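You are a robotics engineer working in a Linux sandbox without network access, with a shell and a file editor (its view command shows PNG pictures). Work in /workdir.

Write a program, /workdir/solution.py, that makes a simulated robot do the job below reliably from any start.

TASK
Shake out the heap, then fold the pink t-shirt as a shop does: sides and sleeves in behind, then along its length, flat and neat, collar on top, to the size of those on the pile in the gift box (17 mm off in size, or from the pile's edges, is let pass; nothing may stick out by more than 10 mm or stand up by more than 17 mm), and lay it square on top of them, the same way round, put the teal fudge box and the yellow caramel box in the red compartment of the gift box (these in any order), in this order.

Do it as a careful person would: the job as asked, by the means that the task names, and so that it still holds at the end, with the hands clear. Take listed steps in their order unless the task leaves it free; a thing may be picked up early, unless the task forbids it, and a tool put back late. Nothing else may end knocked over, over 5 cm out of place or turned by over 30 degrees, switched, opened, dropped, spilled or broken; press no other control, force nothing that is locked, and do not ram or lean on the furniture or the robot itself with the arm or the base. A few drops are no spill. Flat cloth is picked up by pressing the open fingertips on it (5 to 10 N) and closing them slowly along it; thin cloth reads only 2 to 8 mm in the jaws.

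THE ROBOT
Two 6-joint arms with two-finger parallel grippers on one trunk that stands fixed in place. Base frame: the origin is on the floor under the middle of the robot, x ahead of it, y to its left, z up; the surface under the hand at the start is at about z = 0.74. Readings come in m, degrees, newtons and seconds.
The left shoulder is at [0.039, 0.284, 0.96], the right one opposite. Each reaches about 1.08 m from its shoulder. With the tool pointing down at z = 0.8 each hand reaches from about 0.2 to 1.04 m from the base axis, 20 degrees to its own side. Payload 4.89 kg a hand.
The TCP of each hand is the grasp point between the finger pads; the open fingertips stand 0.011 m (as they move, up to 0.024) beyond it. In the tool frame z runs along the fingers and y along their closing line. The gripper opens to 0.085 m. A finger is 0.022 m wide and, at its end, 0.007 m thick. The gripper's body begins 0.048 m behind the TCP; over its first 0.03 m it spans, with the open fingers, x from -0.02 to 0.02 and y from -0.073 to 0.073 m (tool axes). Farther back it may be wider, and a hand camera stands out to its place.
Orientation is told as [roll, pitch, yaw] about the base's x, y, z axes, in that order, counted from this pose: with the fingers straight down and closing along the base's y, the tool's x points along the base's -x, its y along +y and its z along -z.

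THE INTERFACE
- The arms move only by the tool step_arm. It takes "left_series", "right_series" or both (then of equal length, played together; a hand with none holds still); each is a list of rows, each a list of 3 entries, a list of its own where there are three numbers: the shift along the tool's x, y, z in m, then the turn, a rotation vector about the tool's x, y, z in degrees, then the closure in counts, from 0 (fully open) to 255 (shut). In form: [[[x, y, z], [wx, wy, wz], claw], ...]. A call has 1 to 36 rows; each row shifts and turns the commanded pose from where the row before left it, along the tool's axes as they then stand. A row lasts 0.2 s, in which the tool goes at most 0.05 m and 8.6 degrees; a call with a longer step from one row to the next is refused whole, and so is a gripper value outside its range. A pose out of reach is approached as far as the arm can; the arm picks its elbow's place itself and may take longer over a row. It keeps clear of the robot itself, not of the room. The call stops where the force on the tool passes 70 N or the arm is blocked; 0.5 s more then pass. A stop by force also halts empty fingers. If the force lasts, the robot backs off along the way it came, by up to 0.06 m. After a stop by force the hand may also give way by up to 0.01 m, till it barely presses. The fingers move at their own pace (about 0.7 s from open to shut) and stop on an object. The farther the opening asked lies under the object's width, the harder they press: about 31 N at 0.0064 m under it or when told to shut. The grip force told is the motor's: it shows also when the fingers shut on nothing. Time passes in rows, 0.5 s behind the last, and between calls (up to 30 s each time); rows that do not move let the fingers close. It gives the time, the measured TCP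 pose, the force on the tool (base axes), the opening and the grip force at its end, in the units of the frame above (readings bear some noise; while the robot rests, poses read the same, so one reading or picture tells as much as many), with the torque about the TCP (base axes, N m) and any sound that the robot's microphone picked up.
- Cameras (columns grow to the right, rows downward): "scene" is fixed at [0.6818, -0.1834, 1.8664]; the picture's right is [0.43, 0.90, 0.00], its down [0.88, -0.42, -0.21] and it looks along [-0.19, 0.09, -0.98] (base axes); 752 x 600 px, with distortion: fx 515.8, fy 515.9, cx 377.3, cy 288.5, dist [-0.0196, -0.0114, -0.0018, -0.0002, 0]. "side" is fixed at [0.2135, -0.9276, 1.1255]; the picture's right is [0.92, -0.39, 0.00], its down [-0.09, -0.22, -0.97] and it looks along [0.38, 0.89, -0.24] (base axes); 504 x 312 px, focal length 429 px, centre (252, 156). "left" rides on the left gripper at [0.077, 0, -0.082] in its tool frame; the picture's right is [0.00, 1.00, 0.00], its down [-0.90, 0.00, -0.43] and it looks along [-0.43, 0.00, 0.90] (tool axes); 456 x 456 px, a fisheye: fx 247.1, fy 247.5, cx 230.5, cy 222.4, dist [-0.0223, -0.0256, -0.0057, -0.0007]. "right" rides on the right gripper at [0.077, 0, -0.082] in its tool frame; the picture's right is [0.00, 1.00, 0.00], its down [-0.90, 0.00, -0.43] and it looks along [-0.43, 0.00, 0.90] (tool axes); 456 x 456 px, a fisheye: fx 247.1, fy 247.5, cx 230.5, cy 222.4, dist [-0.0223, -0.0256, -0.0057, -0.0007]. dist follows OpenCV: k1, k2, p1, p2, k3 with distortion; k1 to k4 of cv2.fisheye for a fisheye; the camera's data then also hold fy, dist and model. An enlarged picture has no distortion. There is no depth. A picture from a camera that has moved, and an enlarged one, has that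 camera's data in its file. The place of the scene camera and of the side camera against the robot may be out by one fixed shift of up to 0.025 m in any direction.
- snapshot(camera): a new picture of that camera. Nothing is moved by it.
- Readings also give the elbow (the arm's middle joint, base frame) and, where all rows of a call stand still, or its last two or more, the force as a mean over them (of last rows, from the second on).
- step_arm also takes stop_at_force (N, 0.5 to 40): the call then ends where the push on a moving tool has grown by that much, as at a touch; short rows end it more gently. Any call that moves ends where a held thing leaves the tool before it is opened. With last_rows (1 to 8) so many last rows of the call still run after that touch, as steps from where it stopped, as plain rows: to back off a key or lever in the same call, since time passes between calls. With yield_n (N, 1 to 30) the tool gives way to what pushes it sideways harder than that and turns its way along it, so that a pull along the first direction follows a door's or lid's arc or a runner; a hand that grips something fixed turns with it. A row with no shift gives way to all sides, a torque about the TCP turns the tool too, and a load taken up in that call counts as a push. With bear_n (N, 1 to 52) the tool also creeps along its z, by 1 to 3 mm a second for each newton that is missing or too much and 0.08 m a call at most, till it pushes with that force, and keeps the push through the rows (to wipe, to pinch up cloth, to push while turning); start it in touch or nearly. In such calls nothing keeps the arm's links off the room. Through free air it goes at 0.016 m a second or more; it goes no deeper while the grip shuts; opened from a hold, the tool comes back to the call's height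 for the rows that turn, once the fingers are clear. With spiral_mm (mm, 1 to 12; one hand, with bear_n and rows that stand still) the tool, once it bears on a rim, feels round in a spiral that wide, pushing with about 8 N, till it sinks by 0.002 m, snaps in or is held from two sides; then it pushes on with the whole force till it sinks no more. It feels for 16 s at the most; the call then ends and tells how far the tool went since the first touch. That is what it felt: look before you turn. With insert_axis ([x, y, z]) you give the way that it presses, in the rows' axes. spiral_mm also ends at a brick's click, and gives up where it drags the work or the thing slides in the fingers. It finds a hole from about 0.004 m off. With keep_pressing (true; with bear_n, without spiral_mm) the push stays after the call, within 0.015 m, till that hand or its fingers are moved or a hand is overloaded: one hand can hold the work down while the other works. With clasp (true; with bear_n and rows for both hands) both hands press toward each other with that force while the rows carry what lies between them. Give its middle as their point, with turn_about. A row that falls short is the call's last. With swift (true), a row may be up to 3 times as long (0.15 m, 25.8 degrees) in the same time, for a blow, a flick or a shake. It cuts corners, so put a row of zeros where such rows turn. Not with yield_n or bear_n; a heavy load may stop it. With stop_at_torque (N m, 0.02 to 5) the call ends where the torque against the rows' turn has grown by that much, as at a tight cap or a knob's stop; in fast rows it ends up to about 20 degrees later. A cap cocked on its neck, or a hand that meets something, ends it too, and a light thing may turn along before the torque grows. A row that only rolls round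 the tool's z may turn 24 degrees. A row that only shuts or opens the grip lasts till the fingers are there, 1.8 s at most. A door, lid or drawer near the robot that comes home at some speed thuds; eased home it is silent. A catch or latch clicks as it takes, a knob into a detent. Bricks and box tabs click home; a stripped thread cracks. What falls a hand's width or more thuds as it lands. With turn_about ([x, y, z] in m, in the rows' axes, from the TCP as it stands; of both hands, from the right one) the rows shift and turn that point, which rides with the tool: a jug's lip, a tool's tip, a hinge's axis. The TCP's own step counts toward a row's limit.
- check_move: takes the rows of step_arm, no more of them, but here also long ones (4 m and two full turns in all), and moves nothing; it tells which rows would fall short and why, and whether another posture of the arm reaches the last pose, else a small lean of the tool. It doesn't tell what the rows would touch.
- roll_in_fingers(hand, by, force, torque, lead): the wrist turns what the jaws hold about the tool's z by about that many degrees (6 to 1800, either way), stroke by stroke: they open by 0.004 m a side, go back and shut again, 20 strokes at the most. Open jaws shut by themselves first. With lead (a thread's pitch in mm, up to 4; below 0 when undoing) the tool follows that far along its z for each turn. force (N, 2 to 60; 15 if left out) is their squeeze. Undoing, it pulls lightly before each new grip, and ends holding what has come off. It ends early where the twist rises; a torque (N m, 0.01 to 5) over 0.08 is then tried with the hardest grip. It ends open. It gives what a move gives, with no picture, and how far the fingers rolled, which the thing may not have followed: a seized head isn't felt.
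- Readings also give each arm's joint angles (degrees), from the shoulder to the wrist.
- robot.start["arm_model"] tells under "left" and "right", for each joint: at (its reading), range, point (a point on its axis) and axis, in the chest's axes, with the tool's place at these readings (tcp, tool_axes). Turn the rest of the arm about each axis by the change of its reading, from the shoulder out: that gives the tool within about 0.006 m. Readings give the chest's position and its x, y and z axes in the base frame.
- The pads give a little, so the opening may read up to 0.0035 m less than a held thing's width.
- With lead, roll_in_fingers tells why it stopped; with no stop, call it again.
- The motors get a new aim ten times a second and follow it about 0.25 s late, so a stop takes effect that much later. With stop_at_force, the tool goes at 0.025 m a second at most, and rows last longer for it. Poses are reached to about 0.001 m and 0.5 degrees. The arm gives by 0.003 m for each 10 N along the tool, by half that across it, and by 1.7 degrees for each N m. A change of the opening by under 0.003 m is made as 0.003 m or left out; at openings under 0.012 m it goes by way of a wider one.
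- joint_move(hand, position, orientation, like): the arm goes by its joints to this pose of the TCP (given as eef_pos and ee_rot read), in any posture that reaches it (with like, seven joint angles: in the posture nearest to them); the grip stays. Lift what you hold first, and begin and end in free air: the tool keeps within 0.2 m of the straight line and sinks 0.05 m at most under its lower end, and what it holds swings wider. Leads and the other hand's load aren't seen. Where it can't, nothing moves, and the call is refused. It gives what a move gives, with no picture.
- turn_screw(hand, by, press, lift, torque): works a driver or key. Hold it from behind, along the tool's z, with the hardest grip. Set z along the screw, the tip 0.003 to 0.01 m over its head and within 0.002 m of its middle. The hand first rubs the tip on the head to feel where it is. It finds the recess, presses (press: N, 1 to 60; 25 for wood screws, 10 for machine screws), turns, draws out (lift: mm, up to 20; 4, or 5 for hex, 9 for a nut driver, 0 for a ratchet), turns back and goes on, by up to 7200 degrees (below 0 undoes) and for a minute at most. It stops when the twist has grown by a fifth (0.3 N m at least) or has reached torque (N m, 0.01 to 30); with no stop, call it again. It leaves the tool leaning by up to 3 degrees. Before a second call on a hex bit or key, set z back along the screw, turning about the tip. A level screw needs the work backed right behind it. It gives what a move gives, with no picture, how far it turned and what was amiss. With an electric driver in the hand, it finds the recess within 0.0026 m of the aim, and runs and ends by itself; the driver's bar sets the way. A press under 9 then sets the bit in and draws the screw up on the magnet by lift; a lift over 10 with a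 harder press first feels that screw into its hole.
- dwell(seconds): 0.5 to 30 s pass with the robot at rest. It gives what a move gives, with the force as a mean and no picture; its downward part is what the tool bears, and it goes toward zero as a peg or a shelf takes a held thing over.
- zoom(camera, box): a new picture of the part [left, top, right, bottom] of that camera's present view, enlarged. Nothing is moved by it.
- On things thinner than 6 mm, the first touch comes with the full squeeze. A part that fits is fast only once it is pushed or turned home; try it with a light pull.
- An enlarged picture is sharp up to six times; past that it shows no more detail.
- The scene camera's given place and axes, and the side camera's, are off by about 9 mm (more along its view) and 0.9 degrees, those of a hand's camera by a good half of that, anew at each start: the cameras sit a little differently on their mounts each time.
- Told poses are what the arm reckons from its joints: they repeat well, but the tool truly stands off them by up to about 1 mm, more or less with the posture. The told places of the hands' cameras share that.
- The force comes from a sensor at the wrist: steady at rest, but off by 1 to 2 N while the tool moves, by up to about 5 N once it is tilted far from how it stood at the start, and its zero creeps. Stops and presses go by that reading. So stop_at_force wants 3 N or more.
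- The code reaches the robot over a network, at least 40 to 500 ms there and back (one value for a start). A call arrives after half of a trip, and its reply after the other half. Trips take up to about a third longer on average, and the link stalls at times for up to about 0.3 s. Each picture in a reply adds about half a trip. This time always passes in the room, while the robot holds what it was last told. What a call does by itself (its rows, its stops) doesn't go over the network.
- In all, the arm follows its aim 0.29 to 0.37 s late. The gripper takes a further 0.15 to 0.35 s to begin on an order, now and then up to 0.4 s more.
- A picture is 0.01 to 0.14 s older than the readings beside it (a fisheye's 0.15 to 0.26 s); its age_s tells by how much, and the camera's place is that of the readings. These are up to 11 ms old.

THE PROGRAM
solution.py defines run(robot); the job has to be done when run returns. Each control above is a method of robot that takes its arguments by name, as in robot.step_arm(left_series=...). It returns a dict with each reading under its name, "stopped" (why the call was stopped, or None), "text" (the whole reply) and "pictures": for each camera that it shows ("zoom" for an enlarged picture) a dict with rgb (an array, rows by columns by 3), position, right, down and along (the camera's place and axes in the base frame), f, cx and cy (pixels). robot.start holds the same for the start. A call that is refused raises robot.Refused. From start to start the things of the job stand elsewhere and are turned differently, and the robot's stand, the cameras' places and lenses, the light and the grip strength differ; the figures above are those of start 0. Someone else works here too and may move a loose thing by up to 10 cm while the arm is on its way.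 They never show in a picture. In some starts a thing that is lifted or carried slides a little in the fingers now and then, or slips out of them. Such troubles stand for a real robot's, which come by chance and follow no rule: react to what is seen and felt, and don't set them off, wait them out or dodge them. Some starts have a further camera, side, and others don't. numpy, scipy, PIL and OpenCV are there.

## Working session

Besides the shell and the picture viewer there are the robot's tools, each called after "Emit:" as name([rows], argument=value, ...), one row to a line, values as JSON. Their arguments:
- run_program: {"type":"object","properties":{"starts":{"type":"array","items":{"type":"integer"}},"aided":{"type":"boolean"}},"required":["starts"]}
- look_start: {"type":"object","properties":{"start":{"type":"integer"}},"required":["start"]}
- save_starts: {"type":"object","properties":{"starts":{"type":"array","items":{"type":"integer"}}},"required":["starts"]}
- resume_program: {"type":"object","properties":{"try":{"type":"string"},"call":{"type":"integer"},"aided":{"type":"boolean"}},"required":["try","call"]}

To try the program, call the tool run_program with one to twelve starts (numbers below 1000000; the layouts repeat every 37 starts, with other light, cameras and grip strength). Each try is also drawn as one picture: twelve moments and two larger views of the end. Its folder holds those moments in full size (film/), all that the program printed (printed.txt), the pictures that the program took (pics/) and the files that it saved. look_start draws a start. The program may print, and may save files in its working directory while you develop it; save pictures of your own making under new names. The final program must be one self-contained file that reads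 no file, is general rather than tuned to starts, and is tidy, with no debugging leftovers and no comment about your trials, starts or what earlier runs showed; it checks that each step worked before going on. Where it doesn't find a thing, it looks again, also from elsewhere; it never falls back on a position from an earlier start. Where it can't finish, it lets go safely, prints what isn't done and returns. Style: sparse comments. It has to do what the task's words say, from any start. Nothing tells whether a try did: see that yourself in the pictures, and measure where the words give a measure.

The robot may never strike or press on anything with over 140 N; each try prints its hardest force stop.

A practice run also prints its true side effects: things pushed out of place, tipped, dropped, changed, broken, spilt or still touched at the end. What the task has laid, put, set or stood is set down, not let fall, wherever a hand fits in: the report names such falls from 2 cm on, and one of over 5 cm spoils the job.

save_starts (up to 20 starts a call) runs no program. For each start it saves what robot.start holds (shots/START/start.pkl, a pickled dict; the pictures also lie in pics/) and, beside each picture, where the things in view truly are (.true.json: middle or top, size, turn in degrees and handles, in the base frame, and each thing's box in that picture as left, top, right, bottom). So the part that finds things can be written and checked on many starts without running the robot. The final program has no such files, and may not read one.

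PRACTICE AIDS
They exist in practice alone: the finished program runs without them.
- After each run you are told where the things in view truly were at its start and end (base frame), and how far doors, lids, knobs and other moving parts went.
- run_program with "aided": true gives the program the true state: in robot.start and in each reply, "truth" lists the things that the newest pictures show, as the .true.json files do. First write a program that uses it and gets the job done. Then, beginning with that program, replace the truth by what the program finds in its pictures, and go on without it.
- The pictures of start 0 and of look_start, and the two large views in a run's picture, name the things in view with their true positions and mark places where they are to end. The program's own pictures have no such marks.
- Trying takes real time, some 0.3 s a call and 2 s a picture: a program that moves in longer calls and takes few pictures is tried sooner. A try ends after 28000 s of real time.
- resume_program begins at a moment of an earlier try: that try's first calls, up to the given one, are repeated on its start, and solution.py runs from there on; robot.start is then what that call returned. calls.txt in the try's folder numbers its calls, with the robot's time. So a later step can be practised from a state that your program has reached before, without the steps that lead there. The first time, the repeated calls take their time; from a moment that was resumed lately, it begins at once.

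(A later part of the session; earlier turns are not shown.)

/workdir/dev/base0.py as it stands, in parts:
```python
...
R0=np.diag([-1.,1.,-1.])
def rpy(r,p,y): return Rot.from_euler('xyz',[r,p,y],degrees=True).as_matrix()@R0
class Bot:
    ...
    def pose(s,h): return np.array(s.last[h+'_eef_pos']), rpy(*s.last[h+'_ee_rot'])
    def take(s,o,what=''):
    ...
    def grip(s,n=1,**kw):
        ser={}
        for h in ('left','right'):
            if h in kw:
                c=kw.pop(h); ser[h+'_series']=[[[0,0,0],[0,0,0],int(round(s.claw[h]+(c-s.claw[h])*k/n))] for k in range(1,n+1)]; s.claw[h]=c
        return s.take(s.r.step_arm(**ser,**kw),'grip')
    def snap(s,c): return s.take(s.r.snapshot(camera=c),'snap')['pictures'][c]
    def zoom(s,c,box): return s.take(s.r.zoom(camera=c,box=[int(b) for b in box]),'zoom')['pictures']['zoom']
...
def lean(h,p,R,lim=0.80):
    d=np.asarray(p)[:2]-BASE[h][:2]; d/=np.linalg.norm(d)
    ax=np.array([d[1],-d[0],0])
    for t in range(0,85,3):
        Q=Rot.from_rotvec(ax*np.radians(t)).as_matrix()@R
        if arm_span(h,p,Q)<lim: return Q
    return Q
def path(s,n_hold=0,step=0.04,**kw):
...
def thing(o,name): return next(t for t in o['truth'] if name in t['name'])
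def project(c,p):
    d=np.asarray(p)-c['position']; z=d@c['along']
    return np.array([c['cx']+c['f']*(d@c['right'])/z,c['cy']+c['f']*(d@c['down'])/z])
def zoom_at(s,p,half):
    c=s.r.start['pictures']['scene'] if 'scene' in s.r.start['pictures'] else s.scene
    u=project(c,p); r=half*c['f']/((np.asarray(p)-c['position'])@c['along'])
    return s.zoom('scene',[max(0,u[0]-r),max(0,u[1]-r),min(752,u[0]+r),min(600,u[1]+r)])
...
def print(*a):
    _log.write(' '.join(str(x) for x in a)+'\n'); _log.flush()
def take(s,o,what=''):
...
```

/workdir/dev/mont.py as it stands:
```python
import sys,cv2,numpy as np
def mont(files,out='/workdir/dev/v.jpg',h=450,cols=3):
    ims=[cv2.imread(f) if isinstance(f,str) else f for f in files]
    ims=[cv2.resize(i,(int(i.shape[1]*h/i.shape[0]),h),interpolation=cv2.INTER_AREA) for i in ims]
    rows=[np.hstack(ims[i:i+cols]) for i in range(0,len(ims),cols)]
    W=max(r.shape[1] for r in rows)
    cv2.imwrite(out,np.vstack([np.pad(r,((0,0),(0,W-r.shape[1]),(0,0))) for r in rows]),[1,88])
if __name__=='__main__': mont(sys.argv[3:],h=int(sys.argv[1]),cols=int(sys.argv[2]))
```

Emit:
run_program(starts=[1,3,4,5,7,9,11,12,13], aided=true)

```text
start 1: the program ran to its end; ended at 42 s after 12 calls; force stops 0; side effects: none; picture: runs/005_start1/film.png
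truly, at the start (base frame, m): pink t-shirt middle [0.726, -0.335, 0.772], its own corners (two of the hem, then the upper outer ends) [[0.715, -0.414, 0.741], [0.722, -0.341, 0.741], [0.833, -0.307, 0.741], [0.64, -0.373, 0.741]], the middle of its top edge [0.766, -0.258, 0.745], 21% lying open; teal fudge box middle [0.318, 0.33, 0.76], turned -87.0 degrees; red compartment of the gift box top [0.399, 0.274, 0.752], turned -87.0 degrees; yellow caramel box middle [0.324, 0.21, 0.76], turned -87.0 degrees; folded white t-shirt middle [0.562, 0.281, 0.783], turned -87.0 degrees; folded red t-shirt middle [0.571, 0.285, 0.762], turned -87.0 degrees; brown gift box middle [0.535, 0.281, 0.762], turned -87.0 degrees; present board middle [0.503, 0.279, 0.744], turned -87.0 degrees
truly, at the end (base frame, m): pink t-shirt middle [0.446, -0.191, 0.751], its own corners (two of the hem, then the upper outer ends) [[0.585, -0.36, 0.751], [0.612, -0.113, 0.744], [0.382, 0.005, 0.743], [0.459, -0.347, 0.741]], the middle of its top edge [0.482, -0.131, 0.741], 52% lying open; teal fudge box middle [0.318, 0.33, 0.76], turned -87.0 degrees; red compartment of the gift box top [0.399, 0.274, 0.752], turned -87.0 degrees; yellow caramel box middle [0.324, 0.21, 0.76], turned -87.0 degrees; folded white t-shirt middle [0.562, 0.281, 0.783], turned -87.0 degrees; brown gift box middle [0.535, 0.281, 0.762], turned -87.0 degrees; present board middle [0.503, 0.279, 0.744], turned -87.0 degrees; folded red t-shirt middle [0.571, 0.285, 0.762], turned -87.0 degrees

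start 3: the program ran to its end; ended at 49 s after 12 calls; force stops 0; side effects: none; picture: runs/005_start3/film.png
truly, at the start (base frame, m): pink t-shirt middle [0.744, -0.4, 0.772], its own corners (two of the hem, then the upper outer ends) [[0.751, -0.479, 0.741], [0.74, -0.407, 0.741], [0.841, -0.348, 0.741], [0.668, -0.458, 0.741]], the middle of its top edge [0.764, -0.316, 0.745], 20% lying open; teal fudge box middle [0.373, 0.288, 0.76], turned -81.0 degrees; red compartment of the gift box top [0.46, 0.241, 0.752], turned -81.0 degrees; yellow caramel box middle [0.392, 0.169, 0.76], turned -81.0 degrees; folded white t-shirt middle [0.621, 0.266, 0.783], turned -80.0 degrees; folded red t-shirt middle [0.629, 0.273, 0.762], turned -81.0 degrees; brown gift box middle [0.594, 0.263, 0.762], turned -81.0 degrees; present board middle [0.562, 0.258, 0.744], turned -81.0 degrees
truly, at the end (base frame, m): pink t-shirt middle [0.58, -0.236, 0.749], its own corners (two of the hem, then the upper outer ends) [[0.726, -0.348, 0.752], [0.696, -0.134, 0.756], [0.453, -0.052, 0.741], [0.698, -0.381, 0.741]], the middle of its top edge [0.626, -0.14, 0.742], 52% lying open; teal fudge box middle [0.373, 0.288, 0.76], turned -81.0 degrees; red compartment of the gift box top [0.46, 0.241, 0.752], turned -81.0 degrees; yellow caramel box middle [0.392, 0.169, 0.76], turned -81.0 degrees; folded white t-shirt middle [0.621, 0.266, 0.783], turned -80.0 degrees; present board middle [0.562, 0.258, 0.744], turned -81.0 degrees; brown gift box middle [0.594, 0.263, 0.762], turned -81.0 degrees; folded red t-shirt middle [0.629, 0.273, 0.762], turned -81.0 degrees

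start 4: the program ran to its end; ended at 43 s after 12 calls; force stops 0; side effects: none; picture: runs/005_start4/film.png
truly, at the start (base frame, m): pink t-shirt middle [0.765, -0.458, 0.772], its own corners (two of the hem, then the upper outer ends) [[0.77, -0.537, 0.741], [0.761, -0.465, 0.741], [0.863, -0.407, 0.741], [0.688, -0.514, 0.741]], the middle of its top edge [0.786, -0.374, 0.745], 21% lying open; teal fudge box middle [0.378, 0.185, 0.76], turned -92.0 degrees; red compartment of the gift box top [0.454, 0.121, 0.752], turned -92.0 degrees; yellow caramel box middle [0.366, 0.088, 0.76], turned 36.0 degrees; folded white t-shirt middle [0.617, 0.113, 0.783], turned -92.0 degrees; folded red t-shirt middle [0.623, 0.111, 0.762], turned -93.0 degrees; brown gift box middle [0.59, 0.115, 0.762], turned -92.0 degrees; present board middle [0.557, 0.117, 0.744], turned -92.0 degrees
truly, at the end (base frame, m): pink t-shirt middle [0.43, -0.309, 0.754], its own corners (two of the hem, then the upper outer ends) [[0.58, -0.273, 0.752], [0.504, -0.243, 0.746], [0.415, -0.162, 0.751], [0.413, -0.53, 0.755]], the middle of its top edge [0.471, -0.323, 0.742], 35% lying open; teal fudge box middle [0.378, 0.185, 0.76], turned -92.0 degrees; red compartment of the gift box top [0.454, 0.121, 0.752], turned -92.0 degrees; yellow caramel box middle [0.366, 0.088, 0.76], turned 36.0 degrees

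start 5: the program ran to its end; ended at 40 s after 12 calls; force stops 0; side effects: gift tee is still touched; picture: runs/005_start5/film.png
truly, at the start (base frame, m): pink t-shirt middle [0.696, -0.32, 0.772], its own corners (two of the hem, then the upper outer ends) [[0.73, -0.391, 0.741], [0.695, -0.327, 0.741], [0.769, -0.237, 0.741], [0.646, -0.399, 0.741]], the middle of its top edge [0.686, -0.234, 0.745], 21% lying open; teal fudge box middle [0.335, 0.329, 0.76], turned -97.0 degrees; red compartment of the gift box top [0.406, 0.26, 0.752], turned -97.0 degrees; yellow caramel box middle [0.32, 0.254, 0.76], turned -177.0 degrees; folded white t-shirt middle [0.567, 0.239, 0.783], turned -97.0 degrees; folded red t-shirt middle [0.573, 0.233, 0.762], turned -98.0 degrees; brown gift box middle [0.541, 0.243, 0.762], turned -97.0 degrees; present board middle [0.508, 0.247, 0.744], turned -97.0 degrees
truly, at the end (base frame, m): pink t-shirt middle [0.348, -0.165, 0.754], its own corners (two of the hem, then the upper outer ends) [[0.497, -0.139, 0.746], [0.404, -0.121, 0.748], [0.34, -0.021, 0.757], [0.338, -0.375, 0.75]], the middle of its top edge [0.418, -0.2, 0.742], 36% lying open; teal fudge box middle [0.335, 0.329, 0.76], turned -97.0 degrees; red compartment of the gift box top [0.406, 0.26, 0.752], turned -97.0 degrees; yellow caramel box middle [0.32, 0.254, 0.76], turned -177.0 degrees; present board middle [0.508, 0.247, 0.744], turned -97.0 degrees; brown gift box middle [0.541, 0.243, 0.762], turned -97.0 degrees; folded white t-shirt middle [0.567, 0.239, 0.783], turned -97.0 degrees; folded red t-shirt middle [0.573, 0.233, 0.762], turned -98.0 degrees

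start 7: the program ran to its end; ended at 38 s after 12 calls; force stops 0; side effects: none; picture: runs/005_start7/film.png
truly, at the start (base frame, m): pink t-shirt middle [0.742, -0.312, 0.772], its own corners (two of the hem, then the upper outer ends) [[0.726, -0.389, 0.741], [0.737, -0.317, 0.741], [0.85, -0.29, 0.741], [0.653, -0.345, 0.741]], the middle of its top edge [0.785, -0.237, 0.745], 21% lying open; teal fudge box middle [0.383, 0.39, 0.76], turned -93.0 degrees; red compartment of the gift box top [0.459, 0.327, 0.752], turned -93.0 degrees; yellow caramel box middle [0.378, 0.27, 0.76], turned -93.0 degrees; folded white t-shirt middle [0.622, 0.318, 0.783], turned -92.0 degrees; folded red t-shirt middle [0.628, 0.317, 0.762], turned -93.0 degrees; brown gift box middle [0.595, 0.321, 0.762], turned -93.0 degrees; present board middle [0.562, 0.322, 0.744], turned -93.0 degrees
truly, at the end (base frame, m): pink t-shirt middle [0.424, -0.091, 0.753], its own corners (two of the hem, then the upper outer ends) [[0.571, -0.061, 0.752], [0.492, -0.036, 0.752], [0.422, 0.048, 0.751], [0.415, -0.312, 0.745]], the middle of its top edge [0.472, -0.112, 0.742], 35% lying open; teal fudge box middle [0.383, 0.39, 0.76], turned -93.0 degrees; red compartment of the gift box top [0.459, 0.327, 0.752], turned -93.0 degrees; yellow caramel box middle [0.378, 0.27, 0.76], turned -93.0 degrees; folded white t-shirt middle [0.622, 0.318, 0.783], turned -92.0 degrees; present board middle [0.562, 0.322, 0.744], turned -93.0 degrees; brown gift box middle [0.595, 0.321, 0.762], turned -93.0 degrees; folded red t-shirt middle [0.628, 0.317, 0.762], turned -93.0 degrees

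start 9: the program ran to its end; ended at 48 s after 12 calls; force stops 0; side effects: none; picture: runs/005_start9/film.png
truly, at the start (base frame, m): pink t-shirt middle [0.735, -0.347, 0.772], its own corners (two of the hem, then the upper outer ends) [[0.708, -0.422, 0.741], [0.729, -0.352, 0.741], [0.845, -0.339, 0.741], [0.642, -0.368, 0.741]], the middle of its top edge [0.788, -0.278, 0.745], 21% lying open; teal fudge box middle [0.382, 0.319, 0.76], turned -93.0 degrees; red compartment of the gift box top [0.457, 0.255, 0.752], turned -93.0 degrees; yellow caramel box middle [0.364, 0.178, 0.76], turned 16.0 degrees; folded white t-shirt middle [0.62, 0.245, 0.783], turned -93.0 degrees; folded red t-shirt middle [0.626, 0.243, 0.762], turned -93.0 degrees; brown gift box middle [0.593, 0.247, 0.762], turned -93.0 degrees; present board middle [0.561, 0.249, 0.744], turned -93.0 degrees
truly, at the end (base frame, m): pink t-shirt middle [0.428, -0.163, 0.753], its own corners (two of the hem, then the upper outer ends) [[0.572, -0.134, 0.752], [0.503, -0.104, 0.748], [0.419, -0.022, 0.75], [0.413, -0.407, 0.752]], the middle of its top edge [0.494, -0.201, 0.742], 35% lying open; teal fudge box middle [0.382, 0.319, 0.76], turned -93.0 degrees; red compartment of the gift box top [0.457, 0.255, 0.752], turned -93.0 degrees; yellow caramel box middle [0.364, 0.178, 0.76], turned 16.0 degrees; folded white t-shirt middle [0.62, 0.245, 0.783], turned -93.0 degrees; present board middle [0.561, 0.249, 0.744], turned -93.0 degrees; brown gift box middle [0.593, 0.247, 0.762], turned -93.0 degrees

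start 11: the program ran to its end; ended at 43 s after 12 calls; force stops 0; side effects: none; picture: runs/005_start11/film.png
truly, at the start (base frame, m): pink t-shirt middle [0.659, -0.303, 0.772], its own corners (two of the hem, then the upper outer ends) [[0.642, -0.38, 0.741], [0.654, -0.308, 0.741], [0.767, -0.282, 0.741], [0.57, -0.334, 0.741]], the middle of its top edge [0.704, -0.228, 0.745], 21% lying open; teal fudge box middle [0.317, 0.307, 0.76], turned -86.0 degrees; red compartment of the gift box top [0.399, 0.253, 0.752], turned -86.0 degrees; yellow caramel box middle [0.325, 0.188, 0.76], turned -86.0 degrees; folded white t-shirt middle [0.562, 0.262, 0.783], turned -86.0 degrees; folded red t-shirt middle [0.57, 0.266, 0.762], turned -87.0 degrees; brown gift box middle [0.535, 0.262, 0.762], turned -86.0 degrees; present board middle [0.502, 0.26, 0.744], turned -86.0 degrees
truly, at the end (base frame, m): pink t-shirt middle [0.46, -0.229, 0.751], its own corners (two of the hem, then the upper outer ends) [[0.598, -0.388, 0.745], [0.616, -0.176, 0.742], [0.39, -0.032, 0.747], [0.469, -0.402, 0.746]], the middle of its top edge [0.503, -0.163, 0.742], 48% lying open; teal fudge box middle [0.317, 0.307, 0.76], turned -86.0 degrees; red compartment of the gift box top [0.399, 0.253, 0.752], turned -86.0 degrees; yellow caramel box middle [0.325, 0.188, 0.76], turned -86.0 degrees; folded white t-shirt middle [0.562, 0.262, 0.783], turned -86.0 degrees; brown gift box middle [0.535, 0.262, 0.762], turned -86.0 degrees; present board middle [0.502, 0.26, 0.744], turned -86.0 degrees; folded red t-shirt middle [0.57, 0.266, 0.762], turned -87.0 degrees

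start 12: the program ran to its end; ended at 42 s after 12 calls; force stops 0; side effects: none; picture: runs/005_start12/film.png
truly, at the start (base frame, m): pink t-shirt middle [0.575, -0.413, 0.772], its own corners (two of the hem, then the upper outer ends) [[0.554, -0.49, 0.741], [0.57, -0.418, 0.741], [0.684, -0.397, 0.741], [0.485, -0.441, 0.741]], the middle of its top edge [0.623, -0.341, 0.745], 21% lying open; teal fudge box middle [0.271, 0.239, 0.76], turned -88.0 degrees; red compartment of the gift box top [0.351, 0.181, 0.752], turned -88.0 degrees; yellow caramel box middle [0.264, 0.135, 0.76], turned 62.0 degrees; folded white t-shirt middle [0.514, 0.184, 0.783], turned -88.0 degrees; folded red t-shirt middle [0.522, 0.186, 0.762], turned -89.0 degrees; brown gift box middle [0.487, 0.185, 0.762], turned -88.0 degrees; present board middle [0.454, 0.184, 0.744], turned -88.0 degrees
truly, at the end (base frame, m): pink t-shirt middle [0.412, -0.277, 0.751], its own corners (two of the hem, then the upper outer ends) [[0.616, -0.372, 0.742], [0.533, -0.193, 0.742], [0.336, -0.103, 0.75], [0.432, -0.473, 0.741]], the middle of its top edge [0.444, -0.259, 0.742], 54% lying open; teal fudge box middle [0.271, 0.239, 0.76], turned -88.0 degrees; red compartment of the gift box top [0.351, 0.181, 0.752], turned -88.0 degrees; yellow caramel box middle [0.264, 0.135, 0.76], turned 62.0 degrees; folded white t-shirt middle [0.514, 0.184, 0.783], turned -88.0 degrees; brown gift box middle [0.487, 0.185, 0.762], turned -88.0 degrees; folded red t-shirt middle [0.522, 0.186, 0.762], turned -89.0 degrees; present board middle [0.454, 0.184, 0.744], turned -88.0 degrees; red checked napkin middle [0.643, 0.613, 0.76], its own corners [[0.538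, 0.636, 0.741], [0.593, 0.562, 0.741], [0.604, 0.533, 0.741], [0.755, 0.683, 0.741]], 26% lying open

start 13: the program ran to its end; ended at 36 s after 12 calls; force stops 1, the hardest at 70 N; side effects: gift tee is still touched; picture: runs/005_start13/film.png
truly, at the start (base frame, m): pink t-shirt middle [0.647, -0.37, 0.772], its own corners (two of the hem, then the upper outer ends) [[0.657, -0.448, 0.741], [0.644, -0.377, 0.741], [0.743, -0.314, 0.741], [0.574, -0.429, 0.741]], the middle of its top edge [0.665, -0.285, 0.745], 20% lying open; teal fudge box middle [0.289, 0.261, 0.76], turned 96.0 degrees; red compartment of the gift box top [0.359, 0.208, 0.752], turned -99.0 degrees; yellow caramel box middle [0.267, 0.14, 0.76], turned -80.0 degrees; folded white t-shirt middle [0.52, 0.182, 0.783], turned -98.0 degrees; folded red t-shirt middle [0.526, 0.175, 0.762], turned -99.0 degrees; brown gift box middle [0.494, 0.187, 0.762], turned -99.0 degrees; present board middle [0.462, 0.192, 0.744], turned -99.0 degrees
truly, at the end (base frame, m): pink t-shirt middle [0.336, -0.233, 0.754], its own corners (two of the hem, then the upper outer ends) [[0.48, -0.203, 0.745], [0.398, -0.182, 0.744], [0.341, -0.07, 0.752], [0.335, -0.449, 0.754]], the middle of its top edge [0.399, -0.273, 0.742], 37% lying open; teal fudge box middle [0.289, 0.261, 0.76], turned 96.0 degrees; red compartment of the gift box top [0.359, 0.208, 0.752], turned -99.0 degrees; yellow caramel box middle [0.267, 0.14, 0.76], turned -80.0 degrees; present board middle [0.462, 0.192, 0.744], turned -99.0 degrees; brown gift box middle [0.494, 0.187, 0.762], turned -99.0 degrees; folded white t-shirt middle [0.52, 0.182, 0.783], turned -98.0 degrees; folded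 red t-shirt middle [0.526, 0.175, 0.762], turned -99.0 degrees
```

```bash
cd /workdir; ls -la --time-style=full-iso runs/005*/printed.txt; ls runs/005_start1
```

```text
-rw-r--r-- 1 agent agent 0 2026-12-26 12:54:40.369149254 +0000 runs/005_start1/printed.txt
-rw-r--r-- 1 agent agent 0 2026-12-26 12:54:43.567516811 +0000 runs/005_start11/printed.txt
-rw-r--r-- 1 agent agent 0 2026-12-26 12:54:39.444393403 +0000 runs/005_start12/printed.txt
-rw-r--r-- 1 agent agent 0 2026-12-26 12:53:49.642317644 +0000 runs/005_start13/printed.txt
-rw-r--r-- 1 agent agent 0 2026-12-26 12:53:51.241626225 +0000 runs/005_start3/printed.txt
-rw-r--r-- 1 agent agent 0 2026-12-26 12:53:48.882060633 +0000 runs/005_start4/printed.txt
-rw-r--r-- 1 agent agent 0 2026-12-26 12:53:54.490813877 +0000 runs/005_start5/printed.txt
-rw-r--r-- 1 agent agent 0 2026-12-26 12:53:50.475934915 +0000 runs/005_start7/printed.txt
-rw-r--r-- 1 agent agent 0 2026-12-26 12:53:50.856650916 +0000 runs/005_start9/printed.txt
calls.txt
film
film.png
log.txt
pics
printed.txt
solution.py
```

```bash
cd /workdir; for i in 1 3 4 5 7 9 11 12 13; do echo $i $(head -1 runs/005_start$i/log.txt) $(grep span runs/005_start$i/log.txt) $(grep "^\[" runs/005_start$i/log.txt | awk '{print $4}' | tr '\n' ' '); done; cat runs/005_start12/log.txt | cut -c1-200; python3 dev/mont.py 330 5 $(for i in 1 3 12 4 7; do ls runs/005_start$i/pics/*zoom.png | head -1; done) $(for i in 1 3 12 4 7; do ls runs/005_start$i/pics/*zoom.png | tail -1; done) $(for i in 1 3 12 4 7; do ls runs/005_start$i/pics/*side.png | tail -1; done)
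```

```text
1 var 0 span 0.3466006067286706 20 232 370 374 397 533 622 666 672 797 841 843
3 var 1 span 0.3377399892576467 12 231 353 356 407 749 882 904 910 981 1016 1019
4 var 1 span 0.35709756096763756 12 79 211 214 270 564 635 678 685 833 875 878
5 var 1 span 0.3466558837245026 13 91 233 237 275 605 733 775 784 898 922 925
7 var 0 span 0.351456255899937 10 187 319 322 347 485 573 594 595 728 785 787
9 var 1 span 0.3514435194693193 12 227 379 382 421 795 893 914 918 991 1023 1025
11 var 0 span 0.3343252631484061 20 205 320 323 345 556 672 719 724 842 870 872
12 var 0 span 0.3567754686134804 26 238 360 364 404 517 606 655 662 798 839 841
13 var 2 span 0.34834346433001917 12 78 222 226 296 391 530 579 587 750 814 823
var 0
[1] path wall 26 t=4.1 stop=None
     left [0.5833, 0.1537, 1.0552] [-0.1, 0.0, -0.1] [0.0, 0.4, -0.2] 0.0852 0.0
     right [0.6645, -0.3998, 0.7665] [-0.3, -0.2, -81.5] [-1.0, 0.5, 9.1] 0.0492 2.1
    T [[0.554, -0.49, 0.741], [0.571, -0.419, 0.741], [0.682, -0.398, 0.741], [0.485, -0.441, 0.741]] [0.625, -0.34, 0.745] 0.21 0.84
[2] grip wall 238 t=11.6 stop=None
     left [0.5833, 0.1536, 1.0552] [0.0, 0.0, -0.1] [-0.1, -0.1, 0.0] 0.0852 0.1
     right [0.6646, -0.3998, 0.7686] [-0.2, 0.0, -81.7] [-0.7, -0.2, 6.9] 0.0072 8.0
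    T [[0.555, -0.49, 0.742], [0.582, -0.417, 0.741], [0.669, -0.402, 0.741], [0.485, -0.441, 0.741]] [0.63, -0.335, 0.744] 0.21 0.84
[3] path wall 360 t=19.2 stop=None
     left [0.5835, 0.1535, 1.0551] [-0.1, 0.0, -0.1] [0.1, 0.0, -0.1] 0.0852 0.1
     right [0.3782, -0.5179, 1.037] [0.2, -0.4, 0.1] [0.2, 0.1, -0.3] 0.052 0.1
    T [[0.615, -0.376, 0.742], [0.551, -0.31, 0.744], [0.396, -0.107, 0.755], [0.469, -0.396, 0.741]] [0.519, -0.197, 0.751] 0.33 0.8
[4] zoom wall 364 t=None stop=None
     > 1.68 times; it has an f, cx and cy of its own
    T [[0.615, -0.376, 0.742], [0.551, -0.31, 0.744], [0.396, -0.107, 0.755], [0.469, -0.396, 0.741]] [0.519, -0.197, 0.751] 0.33 0.8
[5] path wall 404 t=23.4 stop=None
     left [0.4055, -0.1249, 0.7656] [-0.5, 0.2, 28.7] [-0.6, 0.2, 5.7] 0.0488 0.8
     right [0.4707, -0.3769, 0.7673] [0.4, -0.2, -5.9] [-1.7, 2.8, 13.3] 0.0496 4.0
    T [[0.616, -0.376, 0.742], [0.551, -0.31, 0.742], [0.4, -0.11, 0.747], [0.468, -0.395, 0.741]] [0.519, -0.197, 0.751] 0.33 0.798
[6] grip wall 517 t=27.1 stop=None
     left [0.4055, -0.1259, 0.7684] [-0.5, 0.2, 28.8] [0.6, -2.7, 7.5] 0.0072 22.2
     right [0.4702, -0.3769, 0.77] [-0.1, -0.2, -6.0] [0.1, 1.4, 6.9] 0.0019 23.9
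    T [[0.617, -0.375, 0.742], [0.547, -0.311, 0.742], [0.407, -0.124, 0.748], [0.467, -0.404, 0.741]] [0.519, -0.2, 0.751] 0.32 0.793
[7] path wall 606 t=30.1 stop=None
     left [0.566, -0.1042, 1.158] [0.2, 0.3, 2.0] [-0.6, -2.5, -0.2] 0.0072 22.2
     right [0.5798, -0.4611, 1.1572] [0.4, 0.6, 1.9] [-0.4, 3.1, -0.4] 0.0019 23.2
    T [[0.65, -0.36, 0.885], [0.583, -0.199, 0.952], [0.568, -0.102, 1.138], [0.601, -0.467, 1.059]] [0.572, -0.243, 1.035] 0.2 1.16
[8] path wall 655 t=31.6 stop=stopped in row 1 (left hand): the force on the tool changed by as much as was asked; the commanded pose now lies on the row's line, as far along as the tool got
     left [0.5658, -0.097, 1.1579] [0.2, 0.4, 1.9] [0.2, -4.5, -0.4] 0.0072 22.3
     right [0.5801, -0.4695, 1.1588] [0.5, 0.6, 2.0] [-0.6, 4.8, -0.6] 0.0019 23.7
     > stopped in row 1 (left hand): the force on the tool changed by as much as was asked; the commanded pose now lies on the row's line, as far along as the tool got
    T [[0.63, -0.368, 0.896], [0.571, -0.2, 0.959], [0.568, -0.095, 1.138], [0.609, -0.465, 1.06]] [0.573, -0.245, 1.04] 0.18 1.16
time: 31.6
left_eef_pos: [0.5658, -0.097, 1.1579]
left_ee_rot: [0.2, 0.4, 1.9]
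left_ft_force: [0.2, -4.5, -0.4]
left_moment: [-0.15, -0.03, 0.08]
left_opening: 0.0072
left_grasp_force: 22.3
left_joint angles: [34.9, 32.6, 0.0, 45.1, 77.4, 89.9, 36.9]
left_elbow: [0.2439, 0.283, 1.3179]
right_eef_pos: [0.5801, -0.4695, 1.1588]
right_ee_rot: [0.5, 0.6, 2.0]
right_ft_force: [-0.6, 4.8, -0.6]
right_moment: [0.11, -0.03, 0.08]
right_opening: 0.0019
right_grasp_force: 23.7
right_joint angles: [-20.4, 2.2, 0.0, 85.2, 86.7, 89.8, -22.4]
right_elbow: [0.078, -0.4192, 1.385]
left joints allow a turn abo
[9] snap wall 662 t=None stop=None
     > taken
    T [[0.634, -0.365, 0.896], [0.574, -0.203, 0.958], [0.568, -0.095, 1.138], [0.606, -0.465, 1.06]] [0.572, -0.246, 1.04] 0.17 1.16
span 0.3567754686134804
[10] path wall 798 t=37.0 stop=None
     left [0.3359, -0.1077, 0.7785] [0.2, -0.5, 2.4] [0.4, -3.2, 0.1] 0.0072 22.2
     right [0.3473, -0.4715, 0.7783] [-0.4, -0.1, 1.8] [0.0, 3.1, 0.1] 0.0019 24.2
    T [[0.614, -0.372, 0.743], [0.537, -0.192, 0.743], [0.339, -0.106, 0.758], [0.433, -0.469, 0.741]] [0.442, -0.253, 0.742] 0.5 0.782
[11] path wall 839 t=41.9 stop=None
     left [0.4033, 0.448, 1.1003] [-0.1, 0.2, -0.2] [-0.2, 0.2, -0.1] 0.0524 0.0
     right [0.3012, -0.7004, 1.1007] [0.0, -0.2, 0.4] [-0.1, 0.6, -0.2] 0.0516 0.1
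    T [[0.616, -0.372, 0.742], [0.533, -0.193, 0.742], [0.336, -0.103, 0.75], [0.432, -0.473, 0.741]] [0.444, -0.259, 0.742] 0.54 0.777
[12] zoom wall 841 t=None stop=None
     > 1.85 times; it has an f, cx and cy of its own
    T [[0.616, -0.372, 0.742], [0.533, -0.193, 0.742], [0.336, -0.103, 0.75], [0.432, -0.473, 0.741]] [0.444, -0.259, 0.742] 0.54 0.777
```

View /workdir/dev/v.jpg

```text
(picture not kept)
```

```bash
cd /workdir; cat > dev/viz.py <<'EOF'
import json,cv2,numpy as np,glob,re
def load(f):
    c=json.load(open(f[:-4]+'.json')); c={k:(np.array(v) if isinstance(v,list) else v) for k,v in c.items()}
    c['rgb']=cv2.imread(f)[:,:,::-1].copy(); return c
def proj(c,P):
    d=np.asarray(P,float)-c['position']; x,y,z=d@c['right'],d@c['down'],d@c['along']
    m=c.get('model')
    if m=='fisheye':
        r=np.hypot(x,y)+1e-12; t=np.arctan2(r,z); k=c['dist']; td=t*(1+k[0]*t**2+k[1]*t**4+k[2]*t**6+k[3]*t**8); x,y=x/r*td,y/r*td
    else:
        x,y=x/z,y/z
        if m=='radial':
            k=c['dist']; r2=x*x+y*y; s=1+k[0]*r2+k[1]*r2*r2+k[4]*r2**3
            x,y=x*s+2*k[2]*x*y+k[3]*(r2+2*x*x),y*s+k[2]*(r2+2*y*y)+2*k[3]*x*y
    return np.stack([c['cx']+c['f']*x,c['cy']+c.get('fy',c['f'])*y],-1)
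def ortho(c,ctr,half,z=0.744,res=0.001,grid=True,pts=()):
    n=int(2*half/res); r,cc=np.mgrid[0:n,0:n]
    P=np.stack([ctr[0]+half-r*res,ctr[1]+half-cc*res,np.full(r.shape,z)],-1)
    u=proj(c,P).astype(np.float32)
    im=cv2.remap(c['rgb'],u[...,0],u[...,1],cv2.INTER_LINEAR)[:,:,::-1].copy()
    px=lambda x,y:(int(round((ctr[1]+half-y)/res)),int(round((ctr[0]+half-x)/res)))
    if grid:
        for x in np.arange(np.ceil((ctr[0]-half)*10)/10,ctr[0]+half,0.1):
            cv2.putText(im,f'{x:.1f}',(0,px(x,0)[1]+4),0,0.4,(0,0,0),1)
            for y in np.arange(np.ceil((ctr[1]-half)*10)/10,ctr[1]+half,0.1):
                cv2.drawMarker(im,px(x,y),(90,90,90),0,6,1); cv2.putText(im,f'{y:.1f}',(px(0,y)[0]-12,n-3),0,0.4,(0,0,0),1)
    for i,p in enumerate(pts): cv2.circle(im,px(*p[:2]),4,(255,0,0),1); cv2.putText(im,str(i),px(*p[:2]),0,0.5,(255,0,0),1)
    return im
def lastT(run):
    l=[x for x in open(run+'/log.txt') if x.startswith('    T')][-1]
    m=re.match(r'\s*T (\[\[.*\]\]) (\[[^\]]*\])',l); return json.loads(m[1])+[json.loads(m[2])]
EOF
cd dev; python3 -c "
from viz import *; from mont import mont
ims=[]
for s in (1,12,4):
    r=f'/workdir/runs/005_start{s}'; T=lastT(r); c=load(sorted(glob.glob(r+'/pics/*zoom.png'))[-1])
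    ims.append(ortho(c,np.mean(T,0),0.28,res=0.00085,pts=T))
mont(ims,h=658)"
```

```text
(no output)
```

View /workdir/dev/v.jpg

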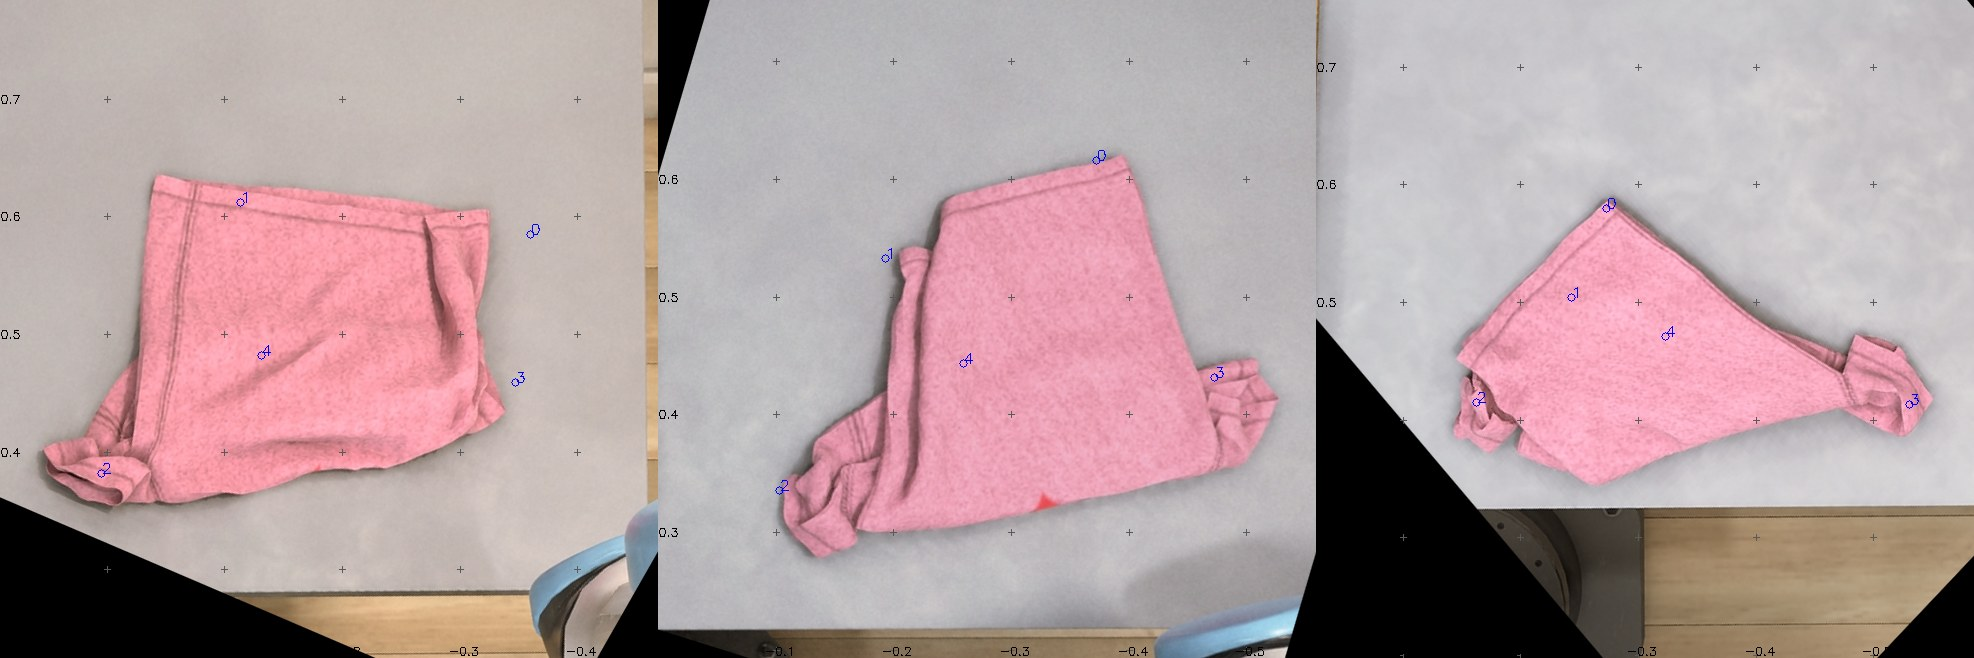

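```bash
cd /workdir; for i in 13 4 9; do grep -v "^    T\|^left\|^right\|^time\|>" runs/005_start$i/log.txt | cut -c1-170 | head -19; done
```

```text
var 2
[1] path wall 12 t=3.5 stop=None
     left [0.5316, 0.1752, 1.0922] [0.0, 0.1, 0.0] [-0.2, -0.3, 0.1] 0.0853 0.0
     right [0.7264, -0.324, 0.766] [-0.5, -0.4, -59.8] [-1.3, 0.2, 16.7] 0.0491 3.6
[2] path wall 78 t=6.7 stop=None
     left [0.5311, 0.1753, 1.0923] [0.0, 0.1, 0.0] [-0.1, -0.2, 0.1] 0.0853 0.0
     right [0.7268, -0.3253, 0.7683] [0.4, 0.1, -59.9] [-5.2, -1.4, 28.2] 0.0057 26.1
[3] path wall 222 t=14.2 stop=None
     left [0.5321, 0.1752, 1.0917] [0.0, 0.1, 0.0] [-0.8, -0.3, 0.0] 0.0853 0.2
     right [0.2709, -0.4206, 1.0086] [0.3, -0.1, 0.3] [0.2, -0.1, 0.2] 0.0515 0.1
[4] zoom wall 226 t=None stop=None
[5] path wall 296 t=19.8 stop=None
     left [0.3562, -0.1151, 0.7641] [-0.6, 0.0, 47.2] [1.6, -1.5, 9.7] 0.0497 2.5
     right [0.4881, -0.2856, 0.7634] [0.4, -0.1, 29.8] [-1.9, -0.1, 16.2] 0.0507 4.7
[6] path wall 391 t=22.7 stop=stopped in row 4 (right hand): the force on the tool passed its limit at 70 N (the readings are from after the stop); the commanded pose is 
     left [0.3555, -0.1135, 0.7704] [0.0, 0.0, 47.0] [-0.9, 1.4, 7.3] 0.0073 1.4
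     right [0.4886, -0.2853, 0.7666] [0.2, -0.1, 29.7] [-17.6, -2.0, 67.5] 0.0083 1.4
[7] path wall 530 t=26.1 stop=None
     left [0.5164, -0.1125, 1.1575] [-0.3, 0.0, -8.9] [-1.3, -5.1, 0.0] 0.0044 38.1
var 1
[1] path wall 12 t=3.4 stop=None
     left [0.5877, 0.1572, 1.0421] [-0.1, -0.1, -0.2] [0.3, -0.4, 0.3] 0.0851 0.1
     right [0.8462, -0.4159, 0.7663] [-0.3, -0.3, -62.5] [-0.2, 0.1, 11.0] 0.049 1.8
[2] path wall 79 t=6.9 stop=None
     left [0.5873, 0.1573, 1.0422] [-0.1, -0.2, -0.2] [0.3, -0.7, 0.3] 0.0851 0.0
     right [0.8452, -0.4176, 0.7686] [0.3, -0.2, -62.5] [-3.0, -1.4, 17.2] 0.0065 17.7
[3] path wall 211 t=14.1 stop=None
     left [0.5881, 0.1569, 1.0419] [-0.1, -0.1, -0.2] [0.0, -0.7, 0.3] 0.0851 0.1
     right [0.4334, -0.5791, 1.0312] [0.7, 0.3, 0.0] [1.4, -0.9, -0.1] 0.0517 0.0
[4] zoom wall 214 t=None stop=None
[5] path wall 270 t=18.8 stop=None
     left [0.4917, -0.1881, 0.7671] [-1.1, -0.2, 43.6] [1.6, -1.8, 14.2] 0.0502 3.9
     right [0.6067, -0.3619, 0.7647] [0.4, -0.4, 24.6] [-0.9, 0.6, 12.1] 0.0502 2.4
[6] path wall 564 t=27.4 stop=None
     left [0.4899, -0.1877, 0.7702] [-0.1, -0.1, 43.7] [2.6, -3.5, 22.3] 0.0072 13.3
     right [0.6054, -0.3588, 0.7679] [-0.2, -0.3, 24.9] [-3.1, 5.3, 19.3] 0.0084 4.4
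[7] path wall 635 t=30.5 stop=None
     left [0.653, -0.1774, 1.1448] [-7.9, -7.7, -1.5] [-0.7, -2.3, -0.3] 0.0061 11.4
var 1
[1] path wall 12 t=4.0 stop=None
     left [0.5534, 0.2234, 1.1056] [0.0, -0.1, 0.0] [0.1, -0.1, 0.0] 0.0852 0.0
     right [0.8261, -0.3404, 0.7663] [-0.3, -0.3, -85.8] [-1.0, 0.7, 9.7] 0.0488 2.5
[2] path wall 227 t=12.4 stop=None
     left [0.5533, 0.2235, 1.1057] [-0.1, -0.1, 0.0] [-0.1, 0.0, 0.3] 0.0852 0.1
     right [0.8251, -0.3404, 0.7686] [0.4, 0.0, -85.8] [-4.4, 0.1, 18.5] 0.0088 5.3
[3] path wall 379 t=20.5 stop=None
     left [0.5537, 0.2231, 1.1053] [-0.1, -0.1, 0.0] [0.4, 0.0, 0.1] 0.0852 0.1
     right [0.4234, -0.4454, 1.0315] [0.5, 0.3, 0.0] [1.0, 0.6, -0.3] 0.0516 0.1
[4] zoom wall 382 t=None stop=None
[5] path wall 421 t=24.4 stop=None
     left [0.4954, -0.0646, 0.7698] [-1.4, -0.3, 38.2] [2.8, -2.6, 18.9] 0.0504 6.3
     right [0.5754, -0.2245, 0.7664] [0.4, -0.4, 16.8] [-3.3, 1.8, 14.8] 0.05 3.7
[6] path wall 795 t=32.8 stop=None
     left [0.4922, -0.0614, 0.7715] [0.4, 0.0, 38.8] [-5.1, 2.5, 34.9] 0.006 28.5
     right [0.575, -0.2232, 0.7684] [-0.1, -0.3, 16.7] [-3.5, 5.8, 20.4] 0.0064 4.9
[7] path wall 893 t=36.1 stop=None
     left [0.65, -0.0497, 1.1418] [0.5, 1.1, -3.3] [0.0, -2.4, -0.2] 0.0056 27.6
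```

```bash
cd /workdir; cat > dev/e4.py <<'EOF'
def run(robot):
    b=Bot(robot)
    cp=thing(robot.start,'compartment')
    a=np.radians(cp['yaw']+90); f=np.array([np.cos(a),np.sin(a),0]); l=np.array([-f[1],f[0],0]); up=np.array([0,0,1.])
    bc=np.array(cp['top'])+0.104*f; bc[2]=0.74
    W=lambda u,v,z: bc+u*f+v*l+z*up
    p=W(-0.08,-0.35,0.04)
    for c in (0,60,110,150,190,255):
        b.path(right=[(p,R0,c),(p,R0,c),(p,R0,c)])
        b.path(right=[(p-0.04*up,R0)],stop_at_force=3)
        b.grip(right=c,n=4,bear_n=5)
    b.path(right=[(p,R0,130)])
    b.path(right=[(p-0.011*up,R0,130)])
    b.grip(right=255,n=1,bear_n=6)
    b.path(right=[(p,R0,130)])
    b.path(right=[(p-0.011*up,R0,130)])
    b.grip(right=255,n=4,bear_n=6)
    b.path(right=[(p,R0,130)])
    b.take(robot.step_arm(right_series=[[[0,0,0.012],[0,0,0],130]]+[[[0,0,0],[0,0,0],c] for c in (130,130,190,255)],bear_n=6),'combo')
    b.path(right=[(p+0.2*up,R0,0)])
    for yl,yr in ((0,0),(90,-90),(-90,90),(90,90)):
      for ax in (l,f):
        b.path(left=[(W(0,-0.35,0.25)+0.2*l,rpy(0,0,yl))],right=[(W(0,-0.35,0.25)-0.2*l,rpy(0,0,yr))],step=0.048)
        b.path(left=[(W(0,-0.35,0.25)+0.15*ax,rpy(0,0,yl))],right=[(W(0,-0.35,0.25)-0.15*ax,rpy(0,0,yr))],step=0.048)
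        b.path(left=[(W(0,-0.35,0.25)+0.02*ax,rpy(0,0,yl))],right=[(W(0,-0.35,0.25)-0.02*ax,rpy(0,0,yr))],step=0.01)
        print('GAP',yl,yr,ax.round(1),np.linalg.norm(b.pose('left')[0]-b.pose('right')[0]))
    b.path(left=[(W(0,-0.15,0.25),R0)],right=[(W(0,-0.7,0.25),R0)],step=0.048)
    for h,v in (('left',0),('right',-0.12)):
        for u,dv,z,y,pt in ((0,0,0.3,0,0),(0.05,0.08,0.22,70,0),(0.05,-0.08,0.22,-70,0),(-0.1,0,0.2,0,-15),(-0.05,0,0.22,140 if h=='right' else -140,0)):
            q=W(u,v+dv,z); b.path(step=0.048,**{h:[(q,lean(h,q,rpy(0,pt,y)))]}); b.snap(h); b.zoom(h,[80,20,380,320])
        b.path(step=0.048,**{h:[([0.35,0.7 if h=='left' else -0.7,1.1],R0)]})
    b.snap('scene'); b.zoom_at(W(0,0,0),0.28); b.zoom_at(np.array(thing(robot.start,'pink')['centre']),0.16)
EOF
cat dev/base0.py dev/e4.py > solution.py
```

```text
(no output)
```

Emit:
run_program(starts=[1,4], aided=true)

```text
start 1: the program ran to its end; ended at 154 s after 87 calls; force stops 2, the hardest at 84 N; side effects: none; picture: runs/006_start1/film.png
truly, at the start (base frame, m): pink t-shirt middle [0.726, -0.335, 0.772], its own corners (two of the hem, then the upper outer ends) [[0.715, -0.414, 0.741], [0.722, -0.341, 0.741], [0.833, -0.307, 0.741], [0.64, -0.373, 0.741]], the middle of its top edge [0.766, -0.258, 0.745], 21% lying open; teal fudge box middle [0.318, 0.33, 0.76], turned -87.0 degrees; red compartment of the gift box top [0.399, 0.274, 0.752], turned -87.0 degrees; yellow caramel box middle [0.324, 0.21, 0.76], turned -87.0 degrees; folded white t-shirt middle [0.562, 0.281, 0.783], turned -87.0 degrees; folded red t-shirt middle [0.571, 0.285, 0.762], turned -87.0 degrees; brown gift box middle [0.535, 0.281, 0.762], turned -87.0 degrees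; present board middle [0.503, 0.279, 0.744], turned -87.0 degrees
truly, at the end (base frame, m): pink t-shirt middle [0.726, -0.335, 0.772], its own corners (two of the hem, then the upper outer ends) [[0.715, -0.414, 0.741], [0.722, -0.341, 0.741], [0.833, -0.307, 0.741], [0.64, -0.373, 0.741]], the middle of its top edge [0.766, -0.258, 0.745], 21% lying open; teal fudge box middle [0.318, 0.33, 0.76], turned -87.0 degrees; red compartment of the gift box top [0.399, 0.274, 0.752], turned -87.0 degrees; yellow caramel box middle [0.324, 0.21, 0.76], turned -87.0 degrees

start 4: the program ran to its end; ended at 145 s after 87 calls; force stops 3, the hardest at 85 N; side effects: none; picture: runs/006_start4/film.png
truly, at the start (base frame, m): pink t-shirt middle [0.765, -0.458, 0.772], its own corners (two of the hem, then the upper outer ends) [[0.77, -0.537, 0.741], [0.761, -0.465, 0.741], [0.863, -0.407, 0.741], [0.688, -0.514, 0.741]], the middle of its top edge [0.786, -0.374, 0.745], 21% lying open; teal fudge box middle [0.378, 0.185, 0.76], turned -92.0 degrees; red compartment of the gift box top [0.454, 0.121, 0.752], turned -92.0 degrees; yellow caramel box middle [0.366, 0.088, 0.76], turned 36.0 degrees; folded white t-shirt middle [0.617, 0.113, 0.783], turned -92.0 degrees; folded red t-shirt middle [0.623, 0.111, 0.762], turned -93.0 degrees; brown gift box middle [0.59, 0.115, 0.762], turned -92.0 degrees; present board middle [0.557, 0.117, 0.744], turned -92.0 degrees
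truly, at the end (base frame, m): pink t-shirt middle [0.765, -0.458, 0.772], its own corners (two of the hem, then the upper outer ends) [[0.77, -0.537, 0.741], [0.761, -0.465, 0.741], [0.863, -0.407, 0.741], [0.688, -0.514, 0.741]], the middle of its top edge [0.786, -0.374, 0.745], 21% lying open; teal fudge box middle [0.378, 0.185, 0.76], turned -92.0 degrees; red compartment of the gift box top [0.454, 0.121, 0.752], turned -92.0 degrees; yellow caramel box middle [0.366, 0.088, 0.76], turned 36.0 degrees
```

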